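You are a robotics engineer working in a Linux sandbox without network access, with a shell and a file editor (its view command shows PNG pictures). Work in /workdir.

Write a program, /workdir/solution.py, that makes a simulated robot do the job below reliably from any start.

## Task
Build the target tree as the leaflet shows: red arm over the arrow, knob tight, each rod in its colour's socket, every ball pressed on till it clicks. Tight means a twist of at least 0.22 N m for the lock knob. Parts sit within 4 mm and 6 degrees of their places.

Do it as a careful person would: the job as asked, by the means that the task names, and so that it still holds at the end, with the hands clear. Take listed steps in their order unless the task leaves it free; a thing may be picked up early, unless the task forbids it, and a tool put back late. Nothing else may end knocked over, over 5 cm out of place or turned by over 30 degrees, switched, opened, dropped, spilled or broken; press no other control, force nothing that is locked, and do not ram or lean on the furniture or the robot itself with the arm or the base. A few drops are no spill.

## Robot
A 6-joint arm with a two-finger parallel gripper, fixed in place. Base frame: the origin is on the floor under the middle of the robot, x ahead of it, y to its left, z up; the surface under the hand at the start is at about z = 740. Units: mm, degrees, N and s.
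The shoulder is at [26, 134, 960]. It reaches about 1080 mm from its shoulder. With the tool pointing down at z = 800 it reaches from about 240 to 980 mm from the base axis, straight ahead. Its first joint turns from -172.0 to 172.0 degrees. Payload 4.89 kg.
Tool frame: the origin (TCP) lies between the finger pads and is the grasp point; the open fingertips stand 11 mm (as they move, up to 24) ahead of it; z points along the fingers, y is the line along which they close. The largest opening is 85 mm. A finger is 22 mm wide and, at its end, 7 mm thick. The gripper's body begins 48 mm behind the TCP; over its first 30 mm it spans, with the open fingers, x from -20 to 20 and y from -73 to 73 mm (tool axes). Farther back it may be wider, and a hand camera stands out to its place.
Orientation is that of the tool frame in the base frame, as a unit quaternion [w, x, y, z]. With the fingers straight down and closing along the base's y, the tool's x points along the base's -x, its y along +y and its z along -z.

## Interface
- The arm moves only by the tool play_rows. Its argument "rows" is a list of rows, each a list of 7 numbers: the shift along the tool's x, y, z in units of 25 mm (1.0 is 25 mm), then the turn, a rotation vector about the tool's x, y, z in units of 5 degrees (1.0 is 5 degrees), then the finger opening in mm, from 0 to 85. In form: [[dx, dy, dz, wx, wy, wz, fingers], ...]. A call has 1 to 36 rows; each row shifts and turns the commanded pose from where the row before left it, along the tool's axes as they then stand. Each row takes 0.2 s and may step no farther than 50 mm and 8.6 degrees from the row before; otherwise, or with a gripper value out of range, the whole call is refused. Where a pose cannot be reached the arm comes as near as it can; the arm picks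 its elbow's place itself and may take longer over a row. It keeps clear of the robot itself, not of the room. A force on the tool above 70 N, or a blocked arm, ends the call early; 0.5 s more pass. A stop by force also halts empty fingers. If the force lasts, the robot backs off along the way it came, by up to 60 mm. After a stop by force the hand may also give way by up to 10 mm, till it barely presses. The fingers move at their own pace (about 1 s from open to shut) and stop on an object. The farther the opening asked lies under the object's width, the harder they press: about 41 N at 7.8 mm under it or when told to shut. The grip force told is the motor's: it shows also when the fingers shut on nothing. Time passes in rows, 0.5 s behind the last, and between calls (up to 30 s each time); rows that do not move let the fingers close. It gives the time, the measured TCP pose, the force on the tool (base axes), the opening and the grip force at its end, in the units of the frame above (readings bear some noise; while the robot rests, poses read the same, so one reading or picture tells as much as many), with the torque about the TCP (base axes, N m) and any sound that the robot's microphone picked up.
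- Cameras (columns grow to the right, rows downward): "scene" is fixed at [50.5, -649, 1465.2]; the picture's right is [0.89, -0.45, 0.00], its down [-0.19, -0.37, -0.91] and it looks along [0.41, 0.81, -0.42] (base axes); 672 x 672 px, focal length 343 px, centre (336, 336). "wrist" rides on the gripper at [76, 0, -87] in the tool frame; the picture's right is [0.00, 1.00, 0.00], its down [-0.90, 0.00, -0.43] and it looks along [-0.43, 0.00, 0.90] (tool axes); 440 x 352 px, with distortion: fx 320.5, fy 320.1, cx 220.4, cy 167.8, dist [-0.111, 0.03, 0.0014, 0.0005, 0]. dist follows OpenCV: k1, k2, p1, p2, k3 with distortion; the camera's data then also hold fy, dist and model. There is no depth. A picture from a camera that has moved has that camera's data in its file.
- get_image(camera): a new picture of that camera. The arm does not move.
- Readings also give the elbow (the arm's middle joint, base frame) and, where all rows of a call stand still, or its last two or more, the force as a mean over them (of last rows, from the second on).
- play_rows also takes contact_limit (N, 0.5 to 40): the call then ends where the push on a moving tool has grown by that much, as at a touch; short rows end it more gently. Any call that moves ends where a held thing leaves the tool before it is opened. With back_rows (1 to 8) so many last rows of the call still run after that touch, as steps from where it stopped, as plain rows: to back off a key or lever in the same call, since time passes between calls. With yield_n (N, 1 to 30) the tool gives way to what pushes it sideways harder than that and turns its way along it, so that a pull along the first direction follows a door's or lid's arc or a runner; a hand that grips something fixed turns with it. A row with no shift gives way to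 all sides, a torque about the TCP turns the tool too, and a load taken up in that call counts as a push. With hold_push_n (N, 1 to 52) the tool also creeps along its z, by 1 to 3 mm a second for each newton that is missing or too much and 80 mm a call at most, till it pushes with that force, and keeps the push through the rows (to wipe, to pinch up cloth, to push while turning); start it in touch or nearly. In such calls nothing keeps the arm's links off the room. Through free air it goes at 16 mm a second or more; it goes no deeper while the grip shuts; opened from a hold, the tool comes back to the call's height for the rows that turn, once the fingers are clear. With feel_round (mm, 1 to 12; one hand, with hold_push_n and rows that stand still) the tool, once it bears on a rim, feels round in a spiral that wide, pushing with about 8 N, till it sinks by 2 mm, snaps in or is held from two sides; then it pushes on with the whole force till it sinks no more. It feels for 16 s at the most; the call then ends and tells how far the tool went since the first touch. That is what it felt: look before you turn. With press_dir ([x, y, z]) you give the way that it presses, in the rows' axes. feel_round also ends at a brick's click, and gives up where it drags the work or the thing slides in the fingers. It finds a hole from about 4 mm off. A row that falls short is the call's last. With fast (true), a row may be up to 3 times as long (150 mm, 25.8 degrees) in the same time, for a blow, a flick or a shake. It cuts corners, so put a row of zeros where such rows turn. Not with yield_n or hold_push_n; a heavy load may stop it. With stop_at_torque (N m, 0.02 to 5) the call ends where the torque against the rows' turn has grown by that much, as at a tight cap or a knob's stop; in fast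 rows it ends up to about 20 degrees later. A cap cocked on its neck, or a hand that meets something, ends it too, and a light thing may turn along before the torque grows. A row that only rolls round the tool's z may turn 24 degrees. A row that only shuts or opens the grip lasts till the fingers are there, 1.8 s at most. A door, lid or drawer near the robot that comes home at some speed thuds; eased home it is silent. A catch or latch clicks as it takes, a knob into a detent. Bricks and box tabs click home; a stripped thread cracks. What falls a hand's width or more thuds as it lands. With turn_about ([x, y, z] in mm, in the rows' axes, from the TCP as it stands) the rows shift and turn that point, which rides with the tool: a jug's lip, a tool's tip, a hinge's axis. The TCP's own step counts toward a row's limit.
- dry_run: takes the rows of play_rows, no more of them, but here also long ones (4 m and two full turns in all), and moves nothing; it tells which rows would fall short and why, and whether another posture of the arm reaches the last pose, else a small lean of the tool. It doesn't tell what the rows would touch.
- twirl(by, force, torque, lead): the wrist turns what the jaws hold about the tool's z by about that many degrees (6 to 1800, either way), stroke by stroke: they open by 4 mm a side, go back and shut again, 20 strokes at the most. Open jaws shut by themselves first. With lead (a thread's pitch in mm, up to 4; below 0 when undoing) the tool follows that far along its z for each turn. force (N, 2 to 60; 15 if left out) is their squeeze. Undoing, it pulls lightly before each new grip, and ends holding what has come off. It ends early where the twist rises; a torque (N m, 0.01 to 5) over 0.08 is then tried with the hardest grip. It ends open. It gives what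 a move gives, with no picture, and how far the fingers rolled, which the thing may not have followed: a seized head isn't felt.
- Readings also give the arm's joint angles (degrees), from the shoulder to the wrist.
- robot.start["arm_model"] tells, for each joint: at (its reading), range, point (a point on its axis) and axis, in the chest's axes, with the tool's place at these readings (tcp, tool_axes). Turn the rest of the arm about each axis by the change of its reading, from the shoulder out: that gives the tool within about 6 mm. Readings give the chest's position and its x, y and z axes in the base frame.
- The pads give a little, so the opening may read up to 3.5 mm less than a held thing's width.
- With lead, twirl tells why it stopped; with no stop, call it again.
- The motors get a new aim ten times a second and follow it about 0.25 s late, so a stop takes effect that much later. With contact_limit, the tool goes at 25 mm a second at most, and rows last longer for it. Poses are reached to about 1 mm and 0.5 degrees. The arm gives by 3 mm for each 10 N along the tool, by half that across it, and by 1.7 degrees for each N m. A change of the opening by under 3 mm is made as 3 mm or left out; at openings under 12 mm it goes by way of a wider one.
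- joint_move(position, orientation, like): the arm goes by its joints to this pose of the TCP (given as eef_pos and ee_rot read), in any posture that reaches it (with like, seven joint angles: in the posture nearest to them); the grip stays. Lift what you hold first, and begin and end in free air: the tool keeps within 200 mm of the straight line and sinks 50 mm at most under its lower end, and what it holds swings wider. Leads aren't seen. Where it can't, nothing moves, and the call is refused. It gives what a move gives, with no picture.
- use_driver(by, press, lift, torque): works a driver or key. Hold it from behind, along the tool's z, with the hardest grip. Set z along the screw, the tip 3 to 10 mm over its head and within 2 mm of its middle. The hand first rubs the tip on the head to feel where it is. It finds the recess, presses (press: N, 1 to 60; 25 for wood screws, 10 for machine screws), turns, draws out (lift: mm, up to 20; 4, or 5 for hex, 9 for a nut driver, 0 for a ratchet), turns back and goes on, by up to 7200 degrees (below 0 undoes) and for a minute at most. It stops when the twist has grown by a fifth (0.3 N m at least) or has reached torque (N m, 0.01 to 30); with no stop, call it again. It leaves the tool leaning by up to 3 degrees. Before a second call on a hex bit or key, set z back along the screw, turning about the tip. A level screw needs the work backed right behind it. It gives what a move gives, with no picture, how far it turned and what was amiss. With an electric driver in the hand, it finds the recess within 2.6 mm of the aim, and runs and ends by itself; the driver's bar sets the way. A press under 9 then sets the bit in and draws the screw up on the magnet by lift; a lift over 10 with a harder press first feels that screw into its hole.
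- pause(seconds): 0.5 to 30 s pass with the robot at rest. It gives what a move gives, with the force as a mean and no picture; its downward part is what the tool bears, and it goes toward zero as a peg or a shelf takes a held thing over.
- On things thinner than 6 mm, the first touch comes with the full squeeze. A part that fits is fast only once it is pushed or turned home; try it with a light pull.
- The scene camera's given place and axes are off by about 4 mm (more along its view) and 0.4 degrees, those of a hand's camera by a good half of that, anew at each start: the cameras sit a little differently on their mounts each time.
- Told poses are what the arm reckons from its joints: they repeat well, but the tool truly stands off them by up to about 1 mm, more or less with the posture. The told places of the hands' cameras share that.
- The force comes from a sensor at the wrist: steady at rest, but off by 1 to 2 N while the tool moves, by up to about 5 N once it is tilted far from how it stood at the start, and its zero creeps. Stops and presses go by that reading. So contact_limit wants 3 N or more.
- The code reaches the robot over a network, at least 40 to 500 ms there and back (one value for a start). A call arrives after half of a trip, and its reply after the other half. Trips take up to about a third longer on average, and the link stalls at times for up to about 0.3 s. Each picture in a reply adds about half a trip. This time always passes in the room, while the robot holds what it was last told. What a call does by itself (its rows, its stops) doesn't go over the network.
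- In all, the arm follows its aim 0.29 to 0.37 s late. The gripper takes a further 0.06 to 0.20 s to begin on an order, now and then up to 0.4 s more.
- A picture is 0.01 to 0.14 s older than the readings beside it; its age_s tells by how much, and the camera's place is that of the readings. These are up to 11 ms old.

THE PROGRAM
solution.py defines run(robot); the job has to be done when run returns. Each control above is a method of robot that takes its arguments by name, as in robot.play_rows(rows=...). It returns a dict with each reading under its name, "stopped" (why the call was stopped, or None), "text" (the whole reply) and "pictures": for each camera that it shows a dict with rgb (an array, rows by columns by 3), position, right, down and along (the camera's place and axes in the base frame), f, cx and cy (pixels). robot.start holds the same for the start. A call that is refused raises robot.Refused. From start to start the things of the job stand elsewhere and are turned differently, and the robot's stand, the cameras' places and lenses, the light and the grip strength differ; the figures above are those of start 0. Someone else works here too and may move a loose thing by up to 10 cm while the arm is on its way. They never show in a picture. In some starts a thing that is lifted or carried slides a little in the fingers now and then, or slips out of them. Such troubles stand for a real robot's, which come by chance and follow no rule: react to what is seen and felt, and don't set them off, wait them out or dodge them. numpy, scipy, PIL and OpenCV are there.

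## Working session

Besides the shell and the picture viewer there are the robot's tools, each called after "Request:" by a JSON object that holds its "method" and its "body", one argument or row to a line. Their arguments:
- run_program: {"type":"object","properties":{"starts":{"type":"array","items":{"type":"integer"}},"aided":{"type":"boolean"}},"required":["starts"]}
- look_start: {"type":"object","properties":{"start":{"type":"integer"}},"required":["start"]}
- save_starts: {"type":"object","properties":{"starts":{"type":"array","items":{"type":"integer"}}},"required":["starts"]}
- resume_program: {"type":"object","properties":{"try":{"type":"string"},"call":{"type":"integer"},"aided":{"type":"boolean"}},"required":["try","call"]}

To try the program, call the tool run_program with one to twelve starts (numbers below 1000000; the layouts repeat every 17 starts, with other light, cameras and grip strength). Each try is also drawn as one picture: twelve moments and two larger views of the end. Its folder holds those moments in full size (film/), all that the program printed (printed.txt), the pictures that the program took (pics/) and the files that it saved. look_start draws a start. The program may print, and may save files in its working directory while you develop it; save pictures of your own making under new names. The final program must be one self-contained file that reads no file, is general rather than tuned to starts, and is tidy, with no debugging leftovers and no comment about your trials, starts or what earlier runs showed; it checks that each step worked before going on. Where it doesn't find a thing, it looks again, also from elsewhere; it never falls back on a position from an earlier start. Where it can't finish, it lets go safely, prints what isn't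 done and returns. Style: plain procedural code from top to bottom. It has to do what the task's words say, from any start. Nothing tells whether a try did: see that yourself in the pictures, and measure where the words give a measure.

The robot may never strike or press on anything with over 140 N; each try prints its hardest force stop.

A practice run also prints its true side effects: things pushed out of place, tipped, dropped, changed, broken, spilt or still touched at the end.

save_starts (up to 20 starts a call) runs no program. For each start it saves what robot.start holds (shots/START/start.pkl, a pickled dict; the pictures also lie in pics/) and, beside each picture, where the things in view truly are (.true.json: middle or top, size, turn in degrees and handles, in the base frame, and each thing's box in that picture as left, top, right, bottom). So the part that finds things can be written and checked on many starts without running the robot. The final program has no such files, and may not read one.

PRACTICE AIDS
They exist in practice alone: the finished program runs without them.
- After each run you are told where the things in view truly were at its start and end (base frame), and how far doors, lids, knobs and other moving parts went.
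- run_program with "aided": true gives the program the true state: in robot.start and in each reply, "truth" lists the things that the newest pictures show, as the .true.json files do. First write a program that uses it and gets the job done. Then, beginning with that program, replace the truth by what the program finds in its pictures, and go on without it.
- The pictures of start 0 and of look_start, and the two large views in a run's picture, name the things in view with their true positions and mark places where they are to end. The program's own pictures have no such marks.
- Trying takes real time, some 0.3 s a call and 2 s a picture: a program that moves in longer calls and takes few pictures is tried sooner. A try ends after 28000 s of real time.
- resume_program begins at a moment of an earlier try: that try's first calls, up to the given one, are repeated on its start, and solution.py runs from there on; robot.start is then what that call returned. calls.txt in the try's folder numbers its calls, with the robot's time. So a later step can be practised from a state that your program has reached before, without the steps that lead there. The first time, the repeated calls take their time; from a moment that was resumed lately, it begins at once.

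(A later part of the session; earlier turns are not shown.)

```bash
cd /workdir && cat dev/p2_vision.py
```

```text
# ---------------------------------------------------------------- pictures

def label_pixels(rgb):
    hue, saturation, value = cv2.split(cv2.cvtColor(cv2.GaussianBlur(rgb, (0, 0), 0.7), cv2.COLOR_RGB2HSV))
    hue = (hue + 60) % 360 - 60
    chroma = saturation * value
    labels = np.where(value < 0.5, BLACK, GREY).astype(np.uint8)
    labels[(hue > 155) & (hue < 203) & (saturation > 0.22) & (chroma > 0.06)] = TABLE
    for colour, (low, high, least) in HUES.items():
        labels[(hue >= low) & (hue < high) & (saturation > least) & (chroma > 0.12)] = colour
    return labels


def table_colour(rgb):
    """The mean colour of the teal table in a picture, and the pixels that have it."""
    rgb = cv2.GaussianBlur(rgb, (0, 0), 1).astype(float) + 2
    red, blue = np.log(rgb[..., 0] / rgb[..., 1]), np.log(rgb[..., 2] / rgb[..., 1])
    teal = (red < -0.2) & (abs(blue) < 0.25) & (rgb[..., 1] > 30)
    if teal.sum() < 1000:
        raise Trouble("the table is not in view")
    teal = (red < np.median(red[teal]) + 0.25) & (abs(blue - np.median(blue[teal])) < 0.08) & (rgb[..., 1] > 30)
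    return np.median(rgb[teal], axis=0), teal


def make_view(picture, tool, opening):
    """A wrist picture with its colours evened out, its labels and its camera."""
    if S.gain is None:
        S.gain = (TABLE_RGB / table_colour(picture["rgb"])[0]).astype(np.float32)
    rgb = picture["rgb"].astype(np.float32) * S.gain
    told = np.eye(4)
    told[:3] = np.column_stack([picture[key] for key in ("right", "down", "along", "position")])
    matrix = np.array([[picture["f"], 0, picture["cx"]], [0, picture["fy"], picture["cy"]], [0, 0, 1]])
    return SimpleNamespace(rgb=rgb, labels=label_pixels(rgb), told=told, matrix=matrix,
                           dist=np.array(picture["dist"], float), tool=tool, fingers=finger_boxes(tool, opening))


def camera(view):
    return view.told @ S.hand_eye


def project(view, points):
    """Pixels of points; those far outside the field of view get -100."""
    pose = camera(view)
    local = (points - pose[:3, 3]) @ pose[:3, :3]
    depth = np.maximum(local[..., 2], 1e-3)
    x, y = np.clip(local[..., 0] / depth, -2, 2), np.clip(local[..., 1] / depth, -2, 2)
    k1, k2, p1, p2, k3 = view.dist
    r2 = x * x + y * y
    scale = 1 + r2 * (k1 + r2 * (k2 + r2 * k3))
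    bent = np.stack([x * scale + 2 * p1 * x * y + p2 * (r2 + 2 * x * x),
                     y * scale + 2 * p2 * x * y + p1 * (r2 + 2 * y * y)], -1)
    return np.where(r2[..., None] < 1.5, bent * np.diag(view.matrix)[:2] + view.matrix[:2, 2], -100.0)


def rays_through(view, pixels):
    flat = cv2.undistortPointsIter(np.reshape(pixels, (-1, 1, 2)).astype(float), view.matrix, view.dist,
                                   None, None, (cv2.TERM_CRITERIA_COUNT, 10, 0))[:, 0]
    return unit(np.column_stack([flat, np.ones(len(flat))]) @ camera(view)[:3, :3].T)


def at_height(view, pixels, height):
    eye, rays = camera(view)[:3, 3], rays_through(view, pixels)
    return eye + rays * (height - eye[2]) / np.minimum(rays[:, 2:], -1e-3)


def labels_at(view, pixels):
    """The labels at these pixels, -1 outside the picture."""
    u, v = np.rint(pixels[..., 0]).astype(int), np.rint(pixels[..., 1]).astype(int)
    rows, columns = view.labels.shape
    inside = (u >= 0) & (u < columns) & (v >= 0) & (v < rows)
    return np.where(inside, view.labels[v * inside, u * inside].astype(int), -1)


# ---------------------------------------------------------------- outlines

def solids_of(parts):
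    return np.vstack([np.zeros((0, 10))] + [placed(part.model, part.pose) for part in parts])


def solids_but(*parts):
    """The solids of all other parts whose place is known."""
    return solids_of([other for other in S.parts if other.pose is not None and all(other is not p for p in parts)])


def cast(solids, boxes, eye, rays):
    """For each ray, the index of the first solid or box that it meets (-1 for none) and how far off."""
    centre, axis, radius, half = solids[:, :3] - eye, solids[:, 3:6], solids[:, 6], solids[:, 7]
    along, offset = rays @ axis.T + 1e-9, (centre * axis).sum(1)
    a, b = 1 - along ** 2 + 1e-8, rays @ centre.T - along * offset
    square = b * b - a * ((centre ** 2).sum(1) - offset ** 2 - radius ** 2)
    root, half = np.sqrt(np.maximum(square, 0)), np.where(half > 0, half, 1.0) / abs(along)
    near = np.maximum((b - root) / a, offset / along - half)
    far = np.minimum((b + root) / a, offset / along + half)
    hits = [np.full((len(rays), 1), 1e6), np.where((square > 0) & (near < far) & (near > 0), near, np.inf)]
    for block in boxes:
        local = rays @ block.pose[:3, :3] + 1e-9
        middle = (block.pose[:3, 3] - eye) @ block.pose[:3, :3] / local
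        near, far = (middle - block.half / abs(local)).max(1), (middle + block.half / abs(local)).min(1)
        hits.append(np.where((near < far) & (near > 0), near, np.inf)[:, None])
    hits = np.hstack(hits)
    return hits.argmin(1) - 1, hits.min(1)


def outline(solids, eye):
    """Points on the solids' rims and silhouettes, the tangents there and whose they are."""
    points, tangents, owners = [], [], []
    for index in np.flatnonzero(solids[:, 9]):
        centre, axis, radius, half = solids[index, :3], solids[index, 3:6], *solids[index, 6:8]
        sight = centre - eye
        if half == 0:
            axis, share = unit(sight), radius / length(sight)
            centre, radius = centre - axis * radius * share, radius * np.sqrt(max(1 - share ** 2, 0))
        across = unit(np.cross(axis, sight + [0.01, 0.02, 0]))
        beyond = np.cross(across, axis)
        angles = np.linspace(0, 2 * np.pi, int(np.clip(4 * radius, 16, 64)), endpoint=False)[:, None]
        spokes = np.cos(angles) * across + np.sin(angles) * beyond
        for end in (-half, half) if half > 0.5 else (half,):
            points.append(centre + end * axis + radius * spokes)
            tangents.append(np.cross(axis, spokes))
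        lean = radius / (sight @ beyond + 1e-9)
        if half > 0.5 and abs(lean) < 1:
            steps = np.linspace(-half, half, int(min(half, 12)) + 3)[1:-1, None]
            for side in (-1, 1):
                points.append(centre + steps * axis + radius * (side * np.sqrt(1 - lean ** 2) * across - lean * beyond))
                tangents.append(np.tile(axis, (len(steps), 1)))
        owners += [index] * (sum(map(len, points)) - len(owners))
    return np.vstack(points), np.vstack(tangents), np.array(owners)


def match_edges(view, solids, others, reach):
    """The visible outline of the solids, and how many pixels outward of it the picture has an edge."""
    eye = camera(view)[:3, 3]
    points, tangents, owners = outline(solids, eye)
    depth = length(points - eye)
    normals, pixel = unit(np.cross(tangents, points - eye)), depth / view.matrix[0, 0]
    scene, boxes = np.vstack([solids, others]), S.boxes + view.fingers
    colours = np.r_[scene[:, 8], TABLE, np.full(len(boxes), -1)].astype(int)
    (one, one_depth), (two, two_depth) = (cast(scene, boxes, eye, unit(points + side * pixel[:, None] * normals - eye))
                                          for side in (-1.0, 1.0))
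    outer, outer_depth = np.where(one == owners, two, one), np.where(one == owners, two_depth, one_depth)
    normals[two == owners] *= -1
    keep = ((one == owners) != (two == owners)) & (outer_depth > depth - 3)
    keep &= (colours[outer] != colours[owners]) | (outer_depth > depth + 12)
    offsets = np.arange(-np.ceil(reach) - 1.5, np.ceil(reach) + 1.6, 0.5)
    pixels = project(view, points[:, None] + offsets[:, None] * (pixel[:, None] * normals)[:, None])
    keep &= (labels_at(view, pixels[:, [0, -1]]) >= 0).all(1)
    if not keep.any():
        return None
    pixels, colour, behind = pixels[keep].astype(np.float32), colours[owners[keep]], colours[outer[keep]]
    contrast = np.where(((colour == GREY) & (behind >= 0))[:, None], -LIKENESS[behind], LIKENESS[colour])
    profile = cv2.remap(view.rgb, pixels[..., 0], pixels[..., 1], cv2.INTER_CUBIC)
    slope = length(profile[:, 1:-3] + profile[:, :-4] - profile[:, 3:-1] - profile[:, 4:]) / 3
    step = ((profile[:, :-4] - profile[:, 4:]) * contrast[:, None]).sum(2)[:, 1:-1]
    step[~contrast.any(1)] = 0.04       # grey on grey may be lighter or darker
    before, middle, after, offsets = slope[:, :-2], slope[:, 1:-1], slope[:, 2:], offsets[3:-3]
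    merit = (middle >= before) & (middle > after) & (middle > 0.05)
    merit = merit * np.minimum(middle / 0.2, 1) * np.clip(0.3 + step / 0.1, 0.1, 1) * np.exp(-(offsets / reach) ** 2)
    best = np.arange(len(merit)), merit.argmax(1)
    found = offsets[best[1]] + 0.25 * (before - after)[best] / np.minimum((before - 2 * middle + after)[best], -1e-6)
    return SimpleNamespace(points=points[keep], normals=normals[keep], pixel=pixel[keep], colour=colour,
                           owner=owners[keep], offset=np.where(merit[best] > 0, found, 0), merit=merit[best])


def motion_rows(edges, frame):
    """How many pixels each edge point goes outward per mm and per degree that a frame moves."""
    normals, arms = edges.normals @ frame[:3, :3], (edges.points - frame[:3, 3]) @ frame[:3, :3]
    return np.hstack([normals, np.radians(np.cross(arms, normals))]) / edges.pixel[:, None]


def fit(parts, views, frame, spread, reaches=(4, 3, 2, 1.5), calibrate=False):
    """Moves the parts as one until their outlines lie on the pictures' edges.

    spread tells how far they may be off, in the axes of frame (3 shifts, 3 turns). With calibrate,
    the wrist camera's place on the hand is fitted too. Returns the share of the outline that
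    found an edge, and the number of outline points in view.
    """
    others = solids_but(*parts)
    starts, hand_eye = [part.pose for part in parts], S.hand_eye
    spreads = np.r_[spread, calibrate * np.array([3, 3, 3, 0.3, 0.3, 0.3]), np.full(8, 0.3)] + 1e-6
    total = np.zeros(len(spreads))      # the parts' motion, the camera's, and each colour's blur outward
    for reach in reaches:
        rows, offsets, merits = [], [], []
        for view in views:
            edges = match_edges(view, solids_of(parts), others, reach)
            if edges:
                rows.append(np.hstack([motion_rows(edges, frame @ twist(total)), -motion_rows(edges, camera(view)),
                                       np.eye(8)[edges.colour]]))
                offsets.append(edges.offset - total[12:][edges.colour])
                merits.append(edges.merit)
        if not rows:
            return 0.0, 0
        rows, offsets, merits = np.vstack(rows), np.concatenate(offsets), np.concatenate(merits)
        change = np.zeros(len(total))
        for scale in (reach, reach / 2, reach / 3, reach / 3):
            weights = np.sqrt(merits) / (1 + ((offsets - rows @ change) / scale) ** 2)
            change = np.linalg.solve(rows.T @ (rows * weights[:, None]) + np.diag(spreads ** -2),
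                                     rows.T @ (weights * offsets) - total / spreads ** 2)
        total += change
        S.hand_eye = hand_eye @ twist(total[6:12])
        for part, start in zip(parts, starts):
            part.pose = frame @ twist(total) @ inverse(frame) @ start
    return np.mean((merits > 0.1) & (abs(offsets - rows @ change) < 0.8)), len(offsets)


# ---------------------------------------------------------------- finding things

def blobs(view, colour, radius=None):
    """The middles of the patches of a colour; for grey, of round patches about as large as a ball."""
    mask = (view.labels == colour).astype(np.uint8)
    if colour == GREY:
        inset = cv2.distanceTransform(mask, cv2.DIST_L2, cv2.DIST_MASK_PRECISE)
        size = radius * view.matrix[0, 0] / (camera(view)[2, 3] - TABLE_HEIGHT - radius)
        peaks = inset >= cv2.dilate(inset, np.ones((5, 5), np.uint8))
        mask = cv2.dilate((peaks & (inset > 0.5 * size) & (inset < 1.5 * size)).astype(np.uint8), np.ones((5, 5), np.uint8))
    _, _, stats, middles = cv2.connectedComponentsWithStats(mask)
    return middles[1:][stats[1:, cv2.CC_STAT_AREA] >= 6]


def colour_match(view, solids, others):
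    """The share of the solids' visible surface that shows its colour, for the worst of the colours."""
    eye = camera(view)[:3, 3]
    pixels = project(view, outline(solids, eye)[0])
    low, high = np.maximum(pixels.min(0), 0), np.minimum(pixels.max(0), view.labels.shape[::-1])
    pixels = np.stack(np.meshgrid(*np.linspace(low, high, 50).T), -1).reshape(-1, 2)
    hit = cast(np.vstack([solids, others]), S.boxes + view.fingers, eye, rays_through(view, pixels))[0]
    seen = labels_at(view, pixels)
    own = (hit >= 0) & (hit < len(solids)) & (seen >= 0)
    wanted, seen = np.minimum(solids[hit[own], 8], GREY), np.minimum(seen[own], GREY)
    shares = [np.mean(seen[wanted == colour] == colour) for colour in range(GREY + 1) if (wanted == colour).sum() > 8]
    return min(shares, default=0.0)


def colour_scores(part, views, poses):
    """For each pose, how well points all over the part fall on their colours."""
    ring = np.array([[np.cos(a), np.sin(a), 0] for a in np.arange(8) * np.pi / 4])
    solids = np.vstack([part.model + np.pad(end * part.model[:, 3:6] * part.model[:, 7:8], ((0, 0), (0, 7)))
                        for end in (-0.6, 0.6)])
    points = apply(poses, (solids[:, None, :3] + 0.8 * solids[:, None, 6:7] * ring).reshape(-1, 3))
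    wanted, weights = np.repeat(solids[:, 8], len(ring)), np.repeat(np.maximum(solids[:, 6] / 8, 1), len(ring))
    scores = 0
    for view in views:
        seen = labels_at(view, project(view, points))
        scores += ((seen == wanted) * np.where(wanted == GREY, 1, 2) + ((seen >= GREY) & (wanted >= GREY))) @ weights
    return scores


def candidates(part, view):
    """Where a picture may show the part standing: (how well it fits, pose) pairs, the best first."""
    found, eye, others = [], camera(view)[:3, 3], solids_but(part)
    boxes = S.boxes + view.fingers
    colours = np.r_[others[:, 8], np.full(len(boxes) + 1, -1)]
    for colour, mark in part.marks:
        middles = blobs(view, colour, part.model[0, 6])
        if not len(middles):
            continue
        spots = at_height(view, middles, TABLE_HEIGHT + part.stands_at + mark[2])
        hit, depth = cast(others, boxes, eye, unit(spots - eye))
        free = (depth > length(spots - eye) - 3) & (colours[hit] != colour)
        for spot in spots[free & (distances(spots, others, S.boxes) > 3) & on_table(spots)]:
            poses = shift(*spot) @ np.array([turn(0, 0, yaw) for yaw in range(0, 360, 6)]) @ inverse(shift(*mark))
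            scores = np.tile(colour_scores(part, [view], poses), 3)
            part.pose = poses[cv2.GaussianBlur(scores[None], (0, 0), 1.5)[0, len(poses):-len(poses)].argmax()]
            if colour_match(view, solids_of([part]), others) < 0.1:
                continue
            share, count = fit([part], [view], shift(*spot), (6, 6, 0, 0, 0, 8), (7, 5, 3, 1.5))
            if count >= 25:
                found.append((share * min(colour_match(view, solids_of([part]), others) / 0.6, 1), part.pose))
        if any(score > 0.75 for score, _ in found):
            break
    return sorted(found, key=lambda pair: -pair[0])


def sightings(part, views):
    """Where patches of the part's colour lie that no known part accounts for; those that most views agree on first."""
    colour, others = part.marks[0][0], solids_but(part)
    alike, lines = others[others[:, 8] == colour], []
    for view in views:
        eye, middles = camera(view)[:3, 3], blobs(view, colour, part.model[0, 6])
        if len(middles):
            rays = rays_through(view, middles)
            known = (length(np.cross(rays[:, None], alike[:, :3] - eye)) < alike[:, 6] + 3).any(1)
            ends = eye + rays * cast(others[:0], S.boxes + view.fingers, eye, rays)[1][:, None]
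            lines += [(view, eye, ray) for ray in rays[~known & on_table(ends) & (ends[:, 2] < TABLE_HEIGHT + 26)]]
    found, heights = [], np.arange(4, 220, 2.0)
    for view, eye, ray in lines:
        points = eye + np.outer((TABLE_HEIGHT + heights - eye[2]) / ray[2], ray)
        support = sum(np.exp(-(length(np.cross(points - start, way)) / 4) ** 2) for other, start, way in lines
                      if other is not view) - abs(heights - 12) / 300
        found.append((support.max(), points[support.argmax()]))
    spots = []
    for _, spot in sorted(found, key=lambda pair: -pair[0]):
        if all(length(spot - other) > 25 for other in spots):
            spots.append(spot)
    return spots


def find_fallen(part, views, spot):
    """Fits a part that may lie in any way, with its first mark near a spot; tells how well it fits."""
    turns = np.array([turn(0, 0, way) @ turn(0, tilt, 0) for tilt in range(0, 50 if part is S.hub else 181, 8)
                      for way in np.linspace(0, 360, int(45 * np.sin(np.radians(tilt))) + 1, endpoint=False)])
    if part is S.hub:
        turns = (turns[:, None] @ SPINS).reshape(-1, 4, 4)
    poses = shift(*spot) @ turns @ inverse(shift(*part.marks[0][1]))
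    poses = poses[apply(poses, part.model[:, :3])[..., 2].min(1) > TABLE_HEIGHT - 5]
    scores, best, place = colour_scores(part, views, poses), 0.0, None
    for _ in range(6):
        part.pose = start = poses[scores.argmax()]
        share = fit([part], views, shift(*spot), (4, 4, 4, 6, 6, 6), (8, 6, 4, 3, 2, 1.5))[0]
        share *= min(np.median([colour_match(view, solids_of([part]), solids_but(part)) for view in views]) / 0.5, 1)
        if share > best:
            best, place = share, part.pose
        scores[length((poses - start)[:, :3, :3].reshape(-1, 9)) < 0.3] = -1
    part.pose = place
    return best


def on_table(points):
    return (abs(apply(inverse(S.table), points)[:, :2]) < S.table_size / 2 - 5).all(1)


def find_table(picture):
    """The table top in the scene picture: x to the right as seen from the robot, y away from it."""
    mask = cv2.morphologyEx(table_colour(picture["rgb"])[1].astype(np.uint8), cv2.MORPH_OPEN, np.ones((3, 3)))
    _, patches, stats, _ = cv2.connectedComponentsWithStats(mask)
    v, u = np.nonzero(patches == 1 + stats[1:, cv2.CC_STAT_AREA].argmax())
    rays = (picture["along"] + np.outer((u - picture["cx"]) / picture["f"], picture["right"])
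            + np.outer((v - picture["cy"]) / picture["f"], picture["down"]))
    points = picture["position"] + rays * (TABLE_HEIGHT - picture["position"][2]) / rays[:, 2:]
    middle, size, yaw = cv2.minAreaRect(points[:, :2].astype(np.float32))
    if size[0] < size[1]:
        size, yaw = size[::-1], yaw + 90
    S.table, S.table_size = shift(*middle, TABLE_HEIGHT) @ turn(0, 0, yaw), np.array(size)
    if S.table[:2, 1] @ middle < 0:
        S.table = S.table @ turn(0, 0, 180)


def room_boxes():
    """The table, and walls at its ends and behind it."""
    width, depth = S.table_size
    return [box(S.table @ shift(0, 0, -20), (width + 400, depth + 60, 40)),
            box(S.table @ shift(0, depth / 2 + 50, 0), (3000, 100, 2000)),
            box(S.table @ shift(-width / 2 - 50, 0, 0), (100, 3000, 2000)),
            box(S.table @ shift(width / 2 + 50, 0, 0), (100, 3000, 2000))]


def find_boxes(views):
    """Finds the leaflet and the two holders in a plan of the table, drawn from the views."""
    cell = 4.0
    x, y = np.meshgrid(*(np.arange(-half, half, cell) for half in S.table_size / 2 - 10))
    points = apply(S.table, np.column_stack([x.ravel(), y.ravel(), np.full(x.size, 10)]))
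    plan, bare = np.zeros(x.size, np.float32), np.zeros(x.size, bool)
    for view in views:
        pixels, eye = project(view, points), camera(view)[:3, 3]
        labels = labels_at(view, pixels)
        index = np.flatnonzero(labels >= 0)
        index = index[cast(np.zeros((0, 10)), view.fingers, eye, unit(points[index] - eye))[0] < 0]
        u, v = np.rint(pixels[index]).astype(int).T
        plan[index[view.rgb[v, u, 0] > 0.9]] = 1
        bare[index[labels[index] == TABLE]] = True
    plan[bare] = -1
    plan = plan.reshape(x.shape)

    def rectangle(width, depth, yaws, open_behind=False):
        reach = np.arange(-(width // 8) - 12, width // 8 + 13) * cell
        best, pose = 0.5 * width * depth / cell ** 2, None
        for yaw in yaws:
            local = np.stack(np.meshgrid(reach, reach), -1) @ turn(0, 0, yaw)[:2, :2]
            beyond = (abs(local) - (width / 2, depth / 2)).max(-1)
            kernel = np.clip(-beyond / 2, -1, 1) * (beyond < 12) * ~(open_behind & (local[..., 1] > depth / 2))
            score = cv2.filter2D(plan, -1, kernel.astype(np.float32), borderType=cv2.BORDER_CONSTANT)
            if score.max() > best:
                best, pose = score.max(), shift(x.flat[score.argmax()], y.flat[score.argmax()], 0) @ turn(0, 0, yaw)
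        if pose is None:
            return None
        local = apply(inverse(S.table @ pose), points)[:, :2].reshape(*x.shape, 2)
        plan[(abs(local[..., 0]) < width / 2 + 60 * open_behind) & (local[..., 1] > -depth / 2)
             & (open_behind | (local[..., 1] < depth / 2))] = 0
        return S.table @ pose

    S.boxes = room_boxes()
    leaflet = rectangle(420, 60, np.arange(-45, 45, 1.5), open_behind=True)
    if leaflet is not None:
        edge = leaflet @ shift(0, -28, 0)
        S.boxes += [box(edge @ turn(-27, 0, 0) @ shift(0, 25, 150), (426, 50, 300)),
                    box(edge @ shift(0, 165, 130), (426, 66, 270))]
    for size in ((160, 110, 10), (230, 60, 24)):
        holder = rectangle(*size[:2], range(-90, 90, 3))
        if holder is not None:
            S.boxes.append(box(holder @ shift(0, 0, size[2] / 2), size))
    S.holder.pose = holder


def find_part(part, views):
    """Places a standing part where the views show it best, or nowhere; tells if it was found."""
    best, place = 0.55, None
    for view in views:
        for score, pose in candidates(part, view)[:3]:
            part.pose = pose
            score = (score + fit([part], views, shift(*pose[:3, 3]), (4, 4, 0, 0, 0, 3), (3, 1.5))[0]) / 2
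            if score > best:
                best, place = score, part.pose
        if best > 0.85:
            break
    part.pose = place
    return place is not None


def read_arrow(views):
    """Turns the foot's model so that its arrow lies on the red patch; tells if the whole arrow was seen."""
    x, y = np.meshgrid(np.arange(-42, 42, 0.5), np.arange(-42, 42, 0.5))
    local = np.column_stack([x.ravel(), y.ravel(), np.full(x.size, FOOT_TOP + 0.3)])
    points, angles = apply(S.foot.pose, local), []
    for view in views:
        eye, pixels = camera(view)[:3, 3], project(view, points)
        clear = cast(solids_but(), S.boxes + view.fingers, eye, unit(points - eye))[1] > length(points - eye) - 0.2
        red = (labels_at(view, pixels) == RED) & (length(local[:, :2]) > 15)
        rim = cv2.dilate(red.reshape(x.shape).astype(np.uint8), np.ones((5, 5), np.uint8)) > 0
        if red.sum() > 300 and (clear & (labels_at(view, pixels) >= 0))[rim.ravel()].all():
            angles.append(heading(local[red].mean(0)))
    if angles:
        S.foot.pose = S.foot.pose @ turn(0, 0, np.median(angles))
    return bool(angles)
```

```bash
cd /workdir && cat dev/p3_motion.py
```

```text
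# ---------------------------------------------------------------- the arm and its clearance

def posture(tools):
    """The arm for a stack of tool poses: joint places, stretch, the last joint's angle and its zero."""
    z = tools[:, :3, 2]
    wrist = tools[:, :3, 3] - 242 * z - S.shoulder
    swing = np.radians(heading(wrist)) - np.arcsin(134 / np.maximum(length(wrist[:, :2]), 135))
    out = np.column_stack([np.cos(swing), np.sin(swing), 0 * swing])
    side = np.cross(UP, out)
    link = unit(np.cross(z, side))
    forearm = wrist - 100 * link - 134 * side
    stretch = length(forearm)
    rise = (np.arctan2(forearm[:, 2], (forearm * out).sum(1))
            + np.arccos(np.clip((425 ** 2 + stretch ** 2 - 392 ** 2) / (850 * stretch), -1, 1)))
    elbow = 425 * (np.cos(rise)[:, None] * out + np.sin(rise)[:, None] * UP)
    roll = np.degrees(np.arctan2((tools[:, :3, 1] * link).sum(1), -(tools[:, :3, 0] * link).sum(1)))
    joints = [wrist, wrist - 100 * link, forearm + 7 * side, elbow + 7 * side, elbow + 138 * side, 138 * side]
    reachable = (stretch > 200) & (stretch < 811) & (abs(roll) < 170) & (abs((z * side).sum(1)) < 0.9)
    return SimpleNamespace(joints=np.stack(joints, 1) + S.shoulder, stretch=stretch, roll=roll, zero=-link,
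                           reachable=reachable)


def hand_spheres(opening):
    """Spheres (x, y, z, radius) that cover the hand; the bulky ones include some margin."""
    gap, tip = opening / 2, fingertip(opening)
    finger = [(x, gap + 3.5, tip - z, 3.5) for x in (-7.5, 0, 7.5) for z in (3.5, 10.5, 17.5)]
    finger += [(x, gap + 7.5, tip - z, 7.5) for x in (-4.5, 4.5) for z in (25, 34)]
    finger += [(x, gap + 12, tip - 50, 12) for x in (-9, 9)]
    finger += [(0, gap + 22, tip - 44, 16), (0, gap / 2 + 40, tip - 66, 19), (0, 52, -78, 24)]
    finger += [(x, gap / 2 + 16, -52, 13) for x in (-9, 9)] + [(0, 24, -80, 28)]
    body = [(0, 0, -70, 22), (0, 0, -105, 44), (0, 0, -145, 46), (0, 0, -190, 48),
            (80, 0, -103, 35), (50, 0, -130, 35), (-55, 0, -135, 35)]
    return np.array([(x, side * y, z, radius) for x, y, z, radius in finger for side in (-1, 1)] + body)


def part_spheres(part):
    """Spheres that roughly fill a held part, in the tool's frame."""
    spheres = []
    for solid in placed(part.model, part.in_hand):
        span = max(solid[7] - solid[6] / 2, 0)
        spheres += [np.r_[solid[:3] + step * solid[3:6], solid[6]]
                    for step in np.linspace(-span, span, int(np.ceil(span / solid[6])) + 1)]
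    return np.array(spheres)


def clearance(tools, spheres, solids):
    """For each tool pose, the gap between these spheres or the arm and all things; -100 out of reach."""
    arm = posture(tools)
    links = [arm.joints[:, a] + share * (arm.joints[:, b] - arm.joints[:, a])
             for a, b, count in ((0, 1, 2), (1, 2, 2), (2, 3, 7), (4, 5, 6)) for share in np.arange(count) / count]
    points = np.concatenate([apply(tools, spheres[:, :3]), np.stack(links, 1)], 1)
    radii = np.r_[spheres[:, 3], np.full(len(links), 68)]
    gaps = np.full(len(tools), -100.0)
    for index in np.flatnonzero(arm.reachable):
        gaps[index] = (distances(points[index], solids, S.boxes) - radii).min()
    return gaps


def pose_at(position, direction, roll):
    """Tool poses from stacks of positions, directions of the fingers and angles of the last joint."""
    tools = np.tile(np.eye(4), (len(position), 1, 1))
    tools[:, :3, 2], tools[:, :3, 3] = unit(direction), position
    tools[:, :3, 0] = posture(tools).zero
    tools[:, :3, 1] = np.cross(tools[:, :3, 2], tools[:, :3, 0])
    return tools @ np.array([turn(0, 0, angle) for angle in roll])


def glide(start, end):
    """Poses a row apart from start (left out) to end, with the last joint staying inside its range."""
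    ends = np.array([start, end])
    roll = posture(ends).roll
    angle = max(abs(roll[1] - roll[0]), length(step_between(start, end)[3:]))
    count = int(max(length(end[:3, 3] - start[:3, 3]) / 40, angle / 7.5)) + 1
    while True:
        shares = np.linspace(0, 1, count + 1)
        blend = np.column_stack([1 - shares, shares])
        poses = pose_at(blend @ ends[:, :3, 3], blend @ ends[:, :3, 2], blend @ roll)
        if count > 90 or all(length(step_between(a, b)[3:]) < 8.4 for a, b in zip(poses, poses[1:])):
            return poses[1:]
        count += 1 + count // 5


def outward(point):
    return unit((point - S.shoulder) * (1, 1, 0))


def lifted(tool, height, inward):
    """The pose raised to a height, if it is lower, and drawn in toward the robot."""
    position = tool[:3, 3] - inward * outward(tool[:3, 3]) + UP * max(height - tool[2, 3], 0)
    return pose_at(position[None], tool[None, :3, 2], posture(tool[None]).roll)[0]


def find_way(goal):
    """The shortest of some ways over the things on the table that keeps clear of them, as a list of legs."""
    spheres, solids = hand_spheres(S.reading["opening"] if S.held else S.opening), solids_but(S.held)
    if S.held:
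        spheres = np.vstack([spheres, part_spheres(S.held)])
    ends = clearance(np.array([S.tool, goal]), spheres, solids)
    if ends[1] < 0:
        raise Trouble("there is no room for the hand where it should go")
    low = min(S.tool[2, 3], goal[2, 3])
    ways = [[]] + [[lifted(S.tool, height, first), lifted(goal, height, second)]
                   for height in low + np.r_[20:200:30, 220:420:60] for first in (0, 80, 200) for second in (0, 80, 200)]
    ways = [[S.tool, *way, goal] for way in ways]
    ways.sort(key=lambda way: length(np.diff([pose[:3, 3] for pose in way], axis=0)).sum() + max(p[2, 3] for p in way))
    for margin in (22, 10, 3):
        for way in ways:
            legs = []
            for start, end in zip(way, way[1:]):
                if length(step_between(start, end)) < 1e-3:
                    continue
                poses = glide(start, end)
                before = np.concatenate([start[None], poses[:-1]])
                tried = np.concatenate([poses, (before + 2 * poses) / 3, (2 * before + poses) / 3])
                off = [length(tried[:, :3, 3] - pose[:3, 3]) + 100 * length(tried[:, :3, 0] - pose[:3, 0])
                       for pose in (S.tool, goal)]
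                needed = np.minimum(margin, np.minimum(ends[0] - 1 + off[0] / 8, ends[1] - 1 + off[1] / 8))
                if (clearance(tried, spheres, solids) < needed).any():
                    break
                legs.append(poses)
            else:
                return legs
    raise Trouble("no clear way was found for the hand")


# ---------------------------------------------------------------- moving

def note(reply):
    """Takes over the readings of a reply, and notices a click or the loss of the held part."""
    S.reading, S.tool = reply, shift(*reply["eef_pos"])
    S.tool[:3, :3] = Rotation.from_quat(np.roll(reply["ee_rot"], -1)).as_matrix()
    part = S.held
    if part:
        part.pose = S.tool @ part.in_hand
        part.clicked |= "snap" in reply["text"]
        if reply["opening"] < part.widths[0] - 5 or "left the tool" in (reply["stopped"] or ""):
            S.held, part.pose, S.spilt = None, None, True
            raise Trouble(f"the {part.name} slipped out of the fingers")
    return reply


def play(steps, **options):
    """Plays steps (mm and degrees in the tool's axes); gives the last reply, whether stopped or not."""
    rows = [[*map(float, np.asarray(step) / (25, 25, 25, 5, 5, 5)), S.opening] for step in steps]
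    for first in range(0, len(rows), 36):
        if note(S.robot.play_rows(rows=rows[first:first + 36], **options))["stopped"]:
            break
    return S.reading


def straight(goal, stride=20, **options):
    """Moves the tool in a straight line; tells if it got there without a stop."""
    step = step_between(S.tool, goal)
    count = int(max(length(step[:3]) / stride, length(step[3:]) / 6)) + 1
    poses = [S.tool @ twist(step * k / count) for k in range(count + 1)]
    return not play([step_between(a, b) for a, b in zip(poses, poses[1:])], **options)["stopped"]


def travel(goal):
    """Takes the hand to a pose through free air."""
    steps, last = [], S.tool
    for leg in find_way(goal):
        for pose in leg:
            steps.append(step_between(last, pose))
            last = pose
        steps.append(STILL)
    if play(steps)["stopped"]:
        raise Trouble("the arm was stopped on its way: " + S.reading["stopped"])
    if length(step_between(S.tool, goal)) > 15:
        raise Trouble("the arm did not get where it should")


def set_fingers(opening):
    S.opening = float(opening)
    return play([STILL])["opening"]


def press(direction, force, rows, **options):
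    """Pushes along a direction of the room with a force, standing still otherwise."""
    return play([STILL] * rows, hold_push_n=force, press_dir=list(map(float, direction @ S.tool[:3, :3])), **options)


def look():
    return make_view(S.robot.get_image(camera="wrist")["pictures"]["wrist"], S.tool, S.reading["opening"])
```

```bash
cd /workdir && cat dev/p4_job.py
```

```text
# ---------------------------------------------------------------- looking

def tree():
    return [part for part in S.parts if part.built]


def shows(part, view, share):
    """Whether a fit with this share of its outline on edges, and the colours, bear the part out."""
    return share * min(colour_match(view, solids_of([part]), solids_but(part)) / 0.5, 1) > 0.4


def survey(again):
    """Pictures of the whole table from high above; with again, from other places than before."""
    S.opening = S.opening if S.held else 85.0
    width, depth = S.table_size
    columns = np.linspace(-1, 1, 4 + again % 2) * (width / 2 - 200)
    views = []
    for y, xs in ((60 + 40 * (again % 3), columns), (290 - 30 * (again % 3), columns[::-1])):
        for x in xs:
            tool = S.table @ shift(x, y - depth / 2, SURVEY_HEIGHT) @ turn(0, 0, (-90, -60, -120)[again % 3]) @ turn(180, 0, 0)
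            while not posture(tool[None]).stretch[0] < 790:
                tool = shift(*-10 * outward(tool[:3, 3])) @ tool
            travel(tool)
            views.append(look())
    return views


def look_round(spot, height):
    """Close pictures of a spot from three sides, each from as nearly straight above as there is room for."""
    views = []
    for roll in (-75, 0, 75):
        places = np.array([spot + (height + 20 * (roll != 0) + up) * UP - back * outward(spot)
                           for up, back in product(range(0, 200, 25), range(0, 200, 15))])
        places = places[np.argsort(length(places - spot - height * UP))]
        tools = pose_at(places, spot - places, np.full(len(places), roll))
        roomy = clearance(tools, hand_spheres(S.opening), solids_but(S.held)) > 8
        travel(tools[(roomy & (posture(tools).stretch < 795)).argmax()])
        views.append(look())
    return views


def find_all(views):
    """Places the boxes, the tree and the standing parts by the views."""
    find_boxes(views)
    loose = [part for part in S.parts if not part.built]
    for part in loose:
        part.pose = None
    find_tree(views)
    for part in sorted(loose, key=lambda part: part.kind == "ball"):
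        find_part(part, views)


def find_tree(views):
    """Finds the foot with all that is built on it. If the views do not show it, it keeps its place."""
    parts = tree()
    if len(parts) == 1:
        known = S.foot.pose
        if not find_part(S.foot, views):
            S.foot.pose = known
        return
    base = S.hub.pose @ shift(0, 0, -HUB_SEAT)
    relative = [inverse(base) @ part.pose for part in parts]
    whole = new_part("tree", "tree", placed(solids_of(parts), inverse(base)),
                     [(colour, point + HUB_SEAT * UP) for colour, point in S.hub.marks])
    for part in parts:
        part.pose = None
    base = whole.pose if find_part(whole, views) else base
    for part, pose in zip(parts, relative):
        part.pose = base @ pose


def calibrate():
    """Measures where the wrist camera truly sits on the hand, by the hub as seen from three sides."""
    views = look_round(S.hub.pose[:3, 3], 100)
    if fit([S.hub], views, S.hub.pose, (5, 5, 0, 0, 0, 5), (12, 8, 6, 4, 3, 2, 1.5, 1.5), calibrate=True)[0] < 0.7:
        S.hand_eye = np.eye(4)
        raise Trouble("the hub is not where it was seen")
    S.calibrated = True


def measure_foot():
    views = look_round(S.foot.pose[:3, 3], 150)
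    if fit([S.foot], views, S.foot.pose, (4, 4, 0, 0, 0, 0), (8, 5, 3, 2, 1.5))[0] < 0.5 or not read_arrow(views):
        raise Trouble("the foot is not where it was seen")


def examine(part, spot):
    """Looks closely at a spot for a part that may lie in any way; tells if it is there."""
    views = look_round(spot, 80)
    near = [other for other in sightings(part, views) if length(other - spot) < 60]
    if find_fallen(part, views, min(near, key=lambda other: length(other - spot), default=spot)) < 0.5:
        return False
    if part.pose[2, 2] > 0.97 and abs(part.pose[2, 3] - TABLE_HEIGHT - part.stands_at) < 2.5:       # it stands
        middle = part.pose @ (0, 0, part.grips[0], 1)
        part.pose = shift(*middle[:2], TABLE_HEIGHT + part.stands_at) @ turn(0, 0, heading(part.pose[:3, 0]))
    return True


def locate(part, again):
    """Looks the table over, and measures what is needed before the part can be taken."""
    views = survey(again)
    find_all(views)
    if not S.calibrated and S.hub.pose is not None:
        calibrate()
        find_all(views)
    if S.foot.pose is None:
        raise Trouble("the foot is not to be seen")
    if not S.hub.built:
        measure_foot()
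    if part.pose is None and not any(examine(part, spot) for spot in sightings(part, views)[:4]):
        part.pose = None
        raise Trouble(f"the {part.name} is not to be seen")


def follow_carrier(seat, view):
    """Measures the tree or the holder that bears a seat, in a close picture."""
    if seat.carrier is S.holder:
        if fit([S.holder], [view], place_of(seat), (1.5, 1.5, 0, 0, 0, 1), (5, 3, 2, 1.5))[0] < 0.3:
            raise Trouble("the rod holder is not where it was")
        return
    parts, level = tree(), shift(0, 0, TABLE_HEIGHT - S.foot.pose[2, 3])
    for part in parts:
        part.pose = level @ part.pose
    spread, reaches = ((2, 2, 0.3, 0, 0, 1.5), (7, 5, 3, 2, 1.5)) if S.hub.built else ((1, 1, 0.3, 0, 0, 0), (3, 2, 1.5))
    if fit(parts, [view], S.foot.pose, spread, reaches)[0] < 0.4:
        raise Trouble("the tree is not where it was")
    if seat.carrier.kind == "rod":      # it has some play in its socket
        fit([seat.carrier], [view], seat.carrier.pose @ shift(0, 0, 10), (0, 0, 0, 0.5, 0.5, 0))


def follow_held(view):
    """Measures how the held part sits in the fingers. The farther it would have slid, the better that has to fit."""
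    part, pads = S.held, S.tool @ shift(*S.pinch)
    part.pose = gripped = S.tool @ part.as_gripped
    best, place = fit([part], [view], pads, (0.3, 0.5, 1, 0.3, 1, 1))[0], part.pose
    for x, z, pivot in product((-5, 0, 5), (-3, 1, 5, 9, 13), (-8, 0, 8)) if best < 0.75 else ():
        part.pose = pads @ twist((x, 0, z, 0, pivot, 0)) @ inverse(pads) @ gripped
        share = fit([part], [view], pads, (2, 0.5, 3, 0.3, 3, 2), (6, 4, 3, 2, 1.5))[0]
        share -= 0.1 + length(step_between(pads, part.pose @ inverse(gripped) @ pads) * (2, 0, 1.5, 0, 1.5, 0)) / 100
        if share > best:
            best, place, part.as_gripped = share, part.pose, inverse(S.tool) @ part.pose
    part.pose, part.in_hand = place, inverse(S.tool) @ place


# ---------------------------------------------------------------- picking up

def spin_costs(pose, hold, away, opening, solids):
    """How awkward each spin of a hold about a part's axis is, going in and out along a direction."""
    tools = pose @ SPINS @ hold
    gaps = np.where(tools[:, 2, 2] < 0.05, 100.0, 0.0)
    for back in (0, 15, 35, 60, HOVER):
        left = gaps > 2
        gaps[left] = np.minimum(gaps[left], clearance(shift(*away * back) @ tools[left], hand_spheres(opening), solids) + back / 30)
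    arm = posture(tools)
    costs = np.maximum(10 - gaps, 0) ** 2 / 8 + (arm.roll / 100) ** 2 + np.maximum(arm.stretch - 770, 0) / 10
    return np.where(gaps > 2, costs, np.inf)


def seat_costs(part, seat, hold):
    place = place_of(seat)
    costs = spin_costs(place, hold, place[:3, 2], part.widths[-1] + 10, solids_but(part))
    if seat is S.knob.seat:     # it is turned about the tool's axis, for which the last joint needs room
        costs += np.maximum(posture(place @ SPINS @ hold).roll + 110, 0) / 10 if hold[2, 2] < -0.98 else np.inf
    return costs


def way_out(part):
    """The direction in which a part comes free of where it is."""
    return part.pose[:3, 2] if part.pose[2, 2] > 0.8 else UP


def grasp_options(part, firm):
    """Cost, height on the part, lean from its axis, bite and opening of the possible grasps, the best first."""
    options, most = [], 40 if firm else 90
    for (rank, height), lean, bite in product(enumerate(part.grips), range(-most, most + 1, 10), np.arange(part.bite, -4, -1.5)):
        sine, cosine = np.sin(np.radians(abs(lean))), np.cos(np.radians(lean))
        overlap = bite * sine + 11 * cosine if part.kind == "rod" and sine > 0.7 else bite
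        if overlap > (7.9 if firm else 3.9):
            cost = abs(lean) / 4 + max(lean, 0) / 8 + 2 * min(rank, 2) + part.bite - bite
            options += [(cost + 16 - spare, height, lean, bite, part.widths[-1] + spare) for spare in (16, 8)]
    return sorted(options)


def plan_grasp(part, seat):
    """The grasp, if there is any, that best suits both picking the part up and setting it on a seat (or on none)."""
    best, grasp, frame = np.inf, None, part.pose
    if seat is None and part.kind == "ball":        # to be moved only, it can be gripped from any side
        frame = shift(*(part.pose @ (0, 0, part.grips[0], 1))[:3] - part.grips[0] * UP)
    for cost, height, lean, bite, opening in grasp_options(part, seat is part.seat and part.kind != "rod"):
        if cost >= best:
            break
        pinch = np.array([0, 0, fingertip(part.widths[-1]) - bite])
        hold = shift(0, 0, height) @ turn(180, 0, 0) @ turn(0, lean, 0) @ shift(*-pinch)
        costs = cost + spin_costs(frame, hold, way_out(part), opening, solids_but())
        if seat and costs.min() < best:
            costs += seat_costs(part, seat, hold) if seat is S.hub.seat else seat_costs(part, seat, hold).min()
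        if costs.min() < best:
            best, hold = costs.min(), inverse(part.pose) @ frame @ SPINS[costs.argmin()] @ hold
            grasp = SimpleNamespace(hold=hold, height=height, pinch=pinch, opening=opening)
    return grasp


def grip(part, grasp):
    """Closes the fingers on a part, making sure from above and from close by that it is there."""
    def tool(back):
        return shift(*back * way_out(part)) @ part.pose @ grasp.hold

    S.opening = float(grasp.opening)
    travel(tool(HOVER))
    views = []
    for reaches in ((8, 5, 3, 2, 1.5), (5, 3, 2, 1.5)):
        views.append(look())
        share = fit([part], views, shift(*(part.pose @ (0, 0, grasp.height, 1))[:3]), (3, 3, 0, 0, 0, 3), reaches)[0]
        if not shows(part, views[-1], share):
            raise Trouble(f"the {part.name} is not where it was seen")
        if len(views) == 1:
            straight(tool(HOVER - 8))
        if not straight(tool(0), contact_limit=8) and length(step_between(S.tool, tool(0))[:3]) > 2.5:
            raise Trouble(f"the hand touched something on its way to the {part.name}")
    if not part.widths[0] - 3.5 < set_fingers(0) < part.widths[-1] + 1.5:
        set_fingers(grasp.opening)
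        S.spilt = True
        raise Trouble(f"the fingers did not get the {part.name} properly")
    S.held, S.pinch, part.in_hand, part.clicked = part, grasp.pinch, inverse(S.tool) @ part.pose, False
    part.as_gripped = shift(0, -(part.in_hand @ (0, 0, grasp.height, 1))[1], 0) @ part.in_hand
    follow_held(look())


def pick(part, grasp):
    grip(part, grasp)
    if engaged(part, part.seat):
        return
    if not straight(shift(*40 * way_out(part)) @ S.tool, stride=10, contact_limit=12):
        release(part, way_out(part))
        raise Trouble(f"the {part.name} does not come free")


def take(part):
    """Gets the part into the hand, fit for mounting. One that lies badly for that is first stood up, or moved."""
    for _ in range(4):
        if S.spilt and not examine(part, (part.pose @ (*part.marks[0][1], 1))[:3]):
            raise Trouble(f"the {part.name} is not where it was seen")
        if grasp := plan_grasp(part, part.seat):
            pick(part, grasp)
            return
        seat = resting_seat(part)
        if grasp := plan_grasp(part, seat):
            pick(part, grasp)
            stand(part, seat)
        elif grasp := plan_grasp(part, None):
            pick(part, grasp)
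            lay_down(part)
        else:
            break
    raise Trouble(f"the {part.name} cannot be gripped where it is")


# ---------------------------------------------------------------- setting down

def height_over(part, seat):
    return (inverse(place_of(seat)) @ part.pose)[2, 3]


def engaged(part, seat):
    """Whether the part has got past the rim of its seat."""
    off = step_between(place_of(seat), part.pose)
    return length(off[:2]) < 6 and off[2] < seat.depth - {"knob": 1.5, "ball": 3.5}.get(part.kind, 6)


def line_up(part, seat):
    """Brings the held part just over a seat, measuring both in the same pictures; gives its pose when seated."""
    costs = seat_costs(part, seat, inverse(part.in_hand))
    spin = np.eye(4) if seat is S.hub.seat else SPINS[costs.argmin()]
    if costs.min() == np.inf:
        raise Trouble(f"there is no room to set the {part.name} down as it is held")

    def hover(gap):
        return place_of(seat) @ spin @ shift(0, 0, seat.depth + gap) @ inverse(part.in_hand)

    travel(hover(35))
    for count in range(5):
        view = look()
        follow_held(view)
        if seat.depth:
            follow_carrier(seat, view)
        off = step_between(hover(6) @ part.in_hand, part.pose)
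        if count and length(off[:2]) < 0.8 and length(off[3:5]) < 1.5:
            break
        if not straight(hover(6), contact_limit=8):
            draw_back(place_of(seat), 20)
            raise Trouble(f"the {part.name} touched something on its way to its seat")
    return place_of(seat) @ spin


def lower(part, seat):
    """Lowers the part along the seat's axis till it touches."""
    straight(shift(*-(height_over(part, seat) + 6) * place_of(seat)[:3, 2]) @ S.tool, stride=2, contact_limit=4)


def draw_back(place, distance):
    straight(shift(*distance * place[:3, 2]) @ S.tool, stride=10)


def engage(part, seat):
    """Sets the held part on its post or stud, or into its hole."""
    for attempt in range(3):
        seated = line_up(part, seat)
        straight(seated @ shift(0, 0, -4) @ inverse(part.in_hand), stride=2, contact_limit=4)
        if not engaged(part, seat):
            press(-seated[:3, 2], 6, 6)
        if not engaged(part, seat) and attempt:
            press(-seated[:3, 2], 8, 4, feel_round=3)
        if engaged(part, seat):
            return
        draw_back(seated, 15)
    raise Trouble(f"the {part.name} did not find its seat")


def push_home(part, seat):
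    """Pushes a hub or a rod down as far as it goes, gently."""
    for _ in range(4):
        if height_over(part, seat) > 2:
            lower(part, seat)
        before = height_over(part, seat)
        press(-place_of(seat)[:3, 2], 8, 6)
        if height_over(part, seat) < 2 or before - height_over(part, seat) < 1:
            return


def release(part, away):
    """Takes the push off and opens the fingers."""
    press(-away, 1.5, 6)
    S.held = None
    set_fingers(part.widths[-1] + 10)


def roomiest(part, points, boxes):
    """The index of the point that has most room round it, while close to the part and in easy reach."""
    room = np.minimum(distances(points + 30 * UP, solids_but(part), boxes), 110)
    awkward = np.maximum(abs(length((points - S.shoulder)[:, :2]) - 560) - 110, 0)
    return (length(points - part.pose[:3, 3]) / 6 + awkward / 4 - room + 1e3 * (room < 20)).argmin()


def clear_spot(part):
    x, y = S.table_size / 2 - 90
    points = apply(S.table, np.array(list(product(np.arange(-x, x, 25), np.arange(-y, y, 25), [0]))))
    return points[roomiest(part, points, S.boxes[1:])]


def resting_seat(part):
    """A free place to stand a part: a hole of the holder for a rod, else a clear spot on the table."""
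    if part.kind != "rod":
        return new_seat(SimpleNamespace(pose=np.eye(4)), shift(*clear_spot(part)), 0)
    if S.holder.pose is None:
        raise Trouble("the rod holder is not to be seen")
    holes = np.array([(x, 0, part.stands_at) for x in HOLES])
    return new_seat(S.holder, shift(*holes[roomiest(part, apply(S.holder.pose, holes), [])]), PIN_LENGTH)


def stand(part, seat):
    """Stands the held part in a hole of the holder or on the table."""
    if seat.depth:
        engage(part, seat)
        push_home(part, seat)
    else:
        line_up(part, seat)
        lower(part, seat)
    place = place_of(seat) if seat.depth else shift(*part.pose[:2, 3], TABLE_HEIGHT) @ turn(0, 0, heading(part.pose[:3, 0]))
    release(part, UP)
    part.pose = place
    draw_back(place, 60)


def lay_down(part):
    """Lowers the held part onto a clear spot of the table, at the slant at which it is held, and lets go."""
    spheres = part_spheres(part)
    middles = apply(S.tool, spheres[:, :3])
    hold = inverse(shift(*middles[:, :2].mean(0), (middles[:, 2] - spheres[:, 3]).min())) @ S.tool
    spot = shift(*clear_spot(part) + 25 * UP)
    travel(spot @ SPINS[spin_costs(spot, hold, UP, part.widths[-1] + 10, solids_but(part)).argmin()] @ hold)
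    straight(shift(0, 0, -45) @ S.tool, stride=3, contact_limit=4)
    release(part, UP)
    S.spilt = True
    draw_back(spot, 60)


# ---------------------------------------------------------------- mounting

def tighten(knob):
    """Turns the knob onto its thread while pushing lightly, then twirls it tight."""
    room, down = min(160 - posture(S.tool[None]).roll[0], 280), -knob.in_hand[:3, 2]
    play([np.r_[0, 0, 0, 8 * down]] * int(room / 8), hold_push_n=6, press_dir=down.tolist(),
         turn_about=knob.in_hand[:3, 3].tolist(), stop_at_torque=KNOB_TORQUE)
    height = TABLE_HEIGHT + POST_TOP - 4 + knob.grips[0] + fingertip(knob.widths[0]) - knob.bite
    release(knob, UP)
    straight(pose_at(np.r_[S.foot.pose[:2, 3], height][None], -UP[None], posture(S.tool[None]).roll)[0])
    for _ in range(4):
        reply = note(S.robot.twirl(by=1440, force=15, lead=1.25, torque=KNOB_TORQUE))
        if reply["stopped"]:
            break
    S.opening = reply["opening"]
    if "twist" not in (reply["stopped"] or ""):
        knob.pose, S.spilt = None, True
        raise Trouble("the knob did not get tight")


def in_place(part, view):
    """Whether a picture shows a mounted part on its seat. If so, it is placed by that picture."""
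    known = part.pose
    spread = {"hub": (0.3, 0.3, 0.3, 0, 0, 3), "rod": (0, 0, 1, 0.5, 0.5, 0)}.get(part.kind, (0.3, 0.3, 1, 0, 0, 0))
    share = fit([part], [view], known @ shift(0, 0, 10), spread)[0]
    off = step_between(place_of(part.seat), part.pose)
    if shows(part, view, share) and length(off[:3]) < 3 and (part is not S.hub or abs(off[5]) < 5):
        part.pose = part.pose @ shift(0, 0, -off[2])
        return True
    part.pose = known
    return False


def inspect(parts):
    """Looks at the tree from several sides till each of these parts has been seen in its place."""
    for height in (130, 190):
        for view in look_round(S.foot.pose[:3, 3] + 100 * UP, height):
            follow_carrier(S.hub.seat, view)
            parts = [part for part in parts if not in_place(part, view)]
        if not parts:
            return
    for part in parts:
        part.built, part.pose, S.spilt = False, None, True
    raise Trouble("not seen on the tree: " + ", ".join(part.name for part in parts))


def mount(part):
    seat = part.seat
    if not engaged(part, seat):
        engage(part, seat)
    if part.kind == "knob":
        tighten(part)
    else:
        for force in (12, 18, 26, 34) if part.kind == "ball" else ():
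            if not part.clicked:
                press(-place_of(seat)[:3, 2], force, 8)
        if part.kind != "ball":
            push_home(part, seat)
        if not (part.clicked if part.kind == "ball" else height_over(part, seat) < 6):
            draw_back(place_of(seat), seat.depth + 15)
            raise Trouble(f"the {part.name} did not go home")
        release(part, place_of(seat)[:3, 2])
    part.pose, part.built = place_of(seat), True
    draw_back(part.pose, 60)
    if part.kind == "rod":      # its weight leans it outward in its socket
        part.pose = part.pose @ shift(0, 0, 10) @ turn(0, 1, 0) @ shift(0, 0, -10)
    view = look()
    follow_carrier(seat, view)
    if not in_place(part, view):
        inspect([part])


# ---------------------------------------------------------------- the job

def begin(robot):
    vars(S).clear()
    S.robot, S.held, S.opening, S.gain, S.hand_eye = robot, None, 85.0, None, np.eye(4)
    S.calibrated = S.spilt = False
    S.shoulder = np.add(robot.start["chest position"], robot.start["arm_model"]["point"][0])
    note(robot.start)
    new_parts()
    find_table(robot.start["pictures"]["scene"])
    S.boxes = room_boxes()
    straight(shift(0, 0, max(TABLE_HEIGHT + SURVEY_HEIGHT - S.tool[2, 3], 0)) @ S.tool, stride=40)


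def succeeds(step, *arguments):
    """Does a step. If it fails, says why and lifts the hand off whatever it is at."""
    try:
        step(*arguments)
        return True
    except (Trouble, S.robot.Refused) as trouble:
        print(trouble)
    try:
        straight(shift(0, 0, 40) @ S.tool, stride=8, contact_limit=15)
    except (Trouble, S.robot.Refused) as trouble:
        print(trouble)
    return False


def advance(failures):
    """Does the next step of the leaflet, or the last look. After a failure, it first looks where things are now."""
    part = next((part for part in S.parts if not part.built), None)
    if part is None:
        if failures:
            find_tree(survey(failures))
        inspect(S.parts[1:])
        S.done = True
        return
    if S.held and failures % 2:
        find_tree(look_round(S.foot.pose[:3, 3], 260) if failures < 3 else survey(failures))
        if not S.hub.built:
            measure_foot()
    else:
        if S.held:
            stand(part, resting_seat(part))
        if failures or part.pose is None:
            locate(part, failures)
        take(part)
    mount(part)


def run(robot):
    begin(robot)
    S.done, failures, most = False, 0, 0
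    while not S.done and failures < ATTEMPTS:
        succeeds(advance, failures)
        failures = 0 if len(tree()) > most else failures + 1
        most = max(most, len(tree()))
    if S.held and not succeeds(lambda: stand(S.held, resting_seat(S.held))) and S.held:
        succeeds(lay_down, S.held)
    succeeds(straight, shift(0, 0, 60) @ S.tool)
    if not S.done:
        print("Not done:", ", ".join(part.name for part in S.parts if not part.built) or "the last look at the tree")
```

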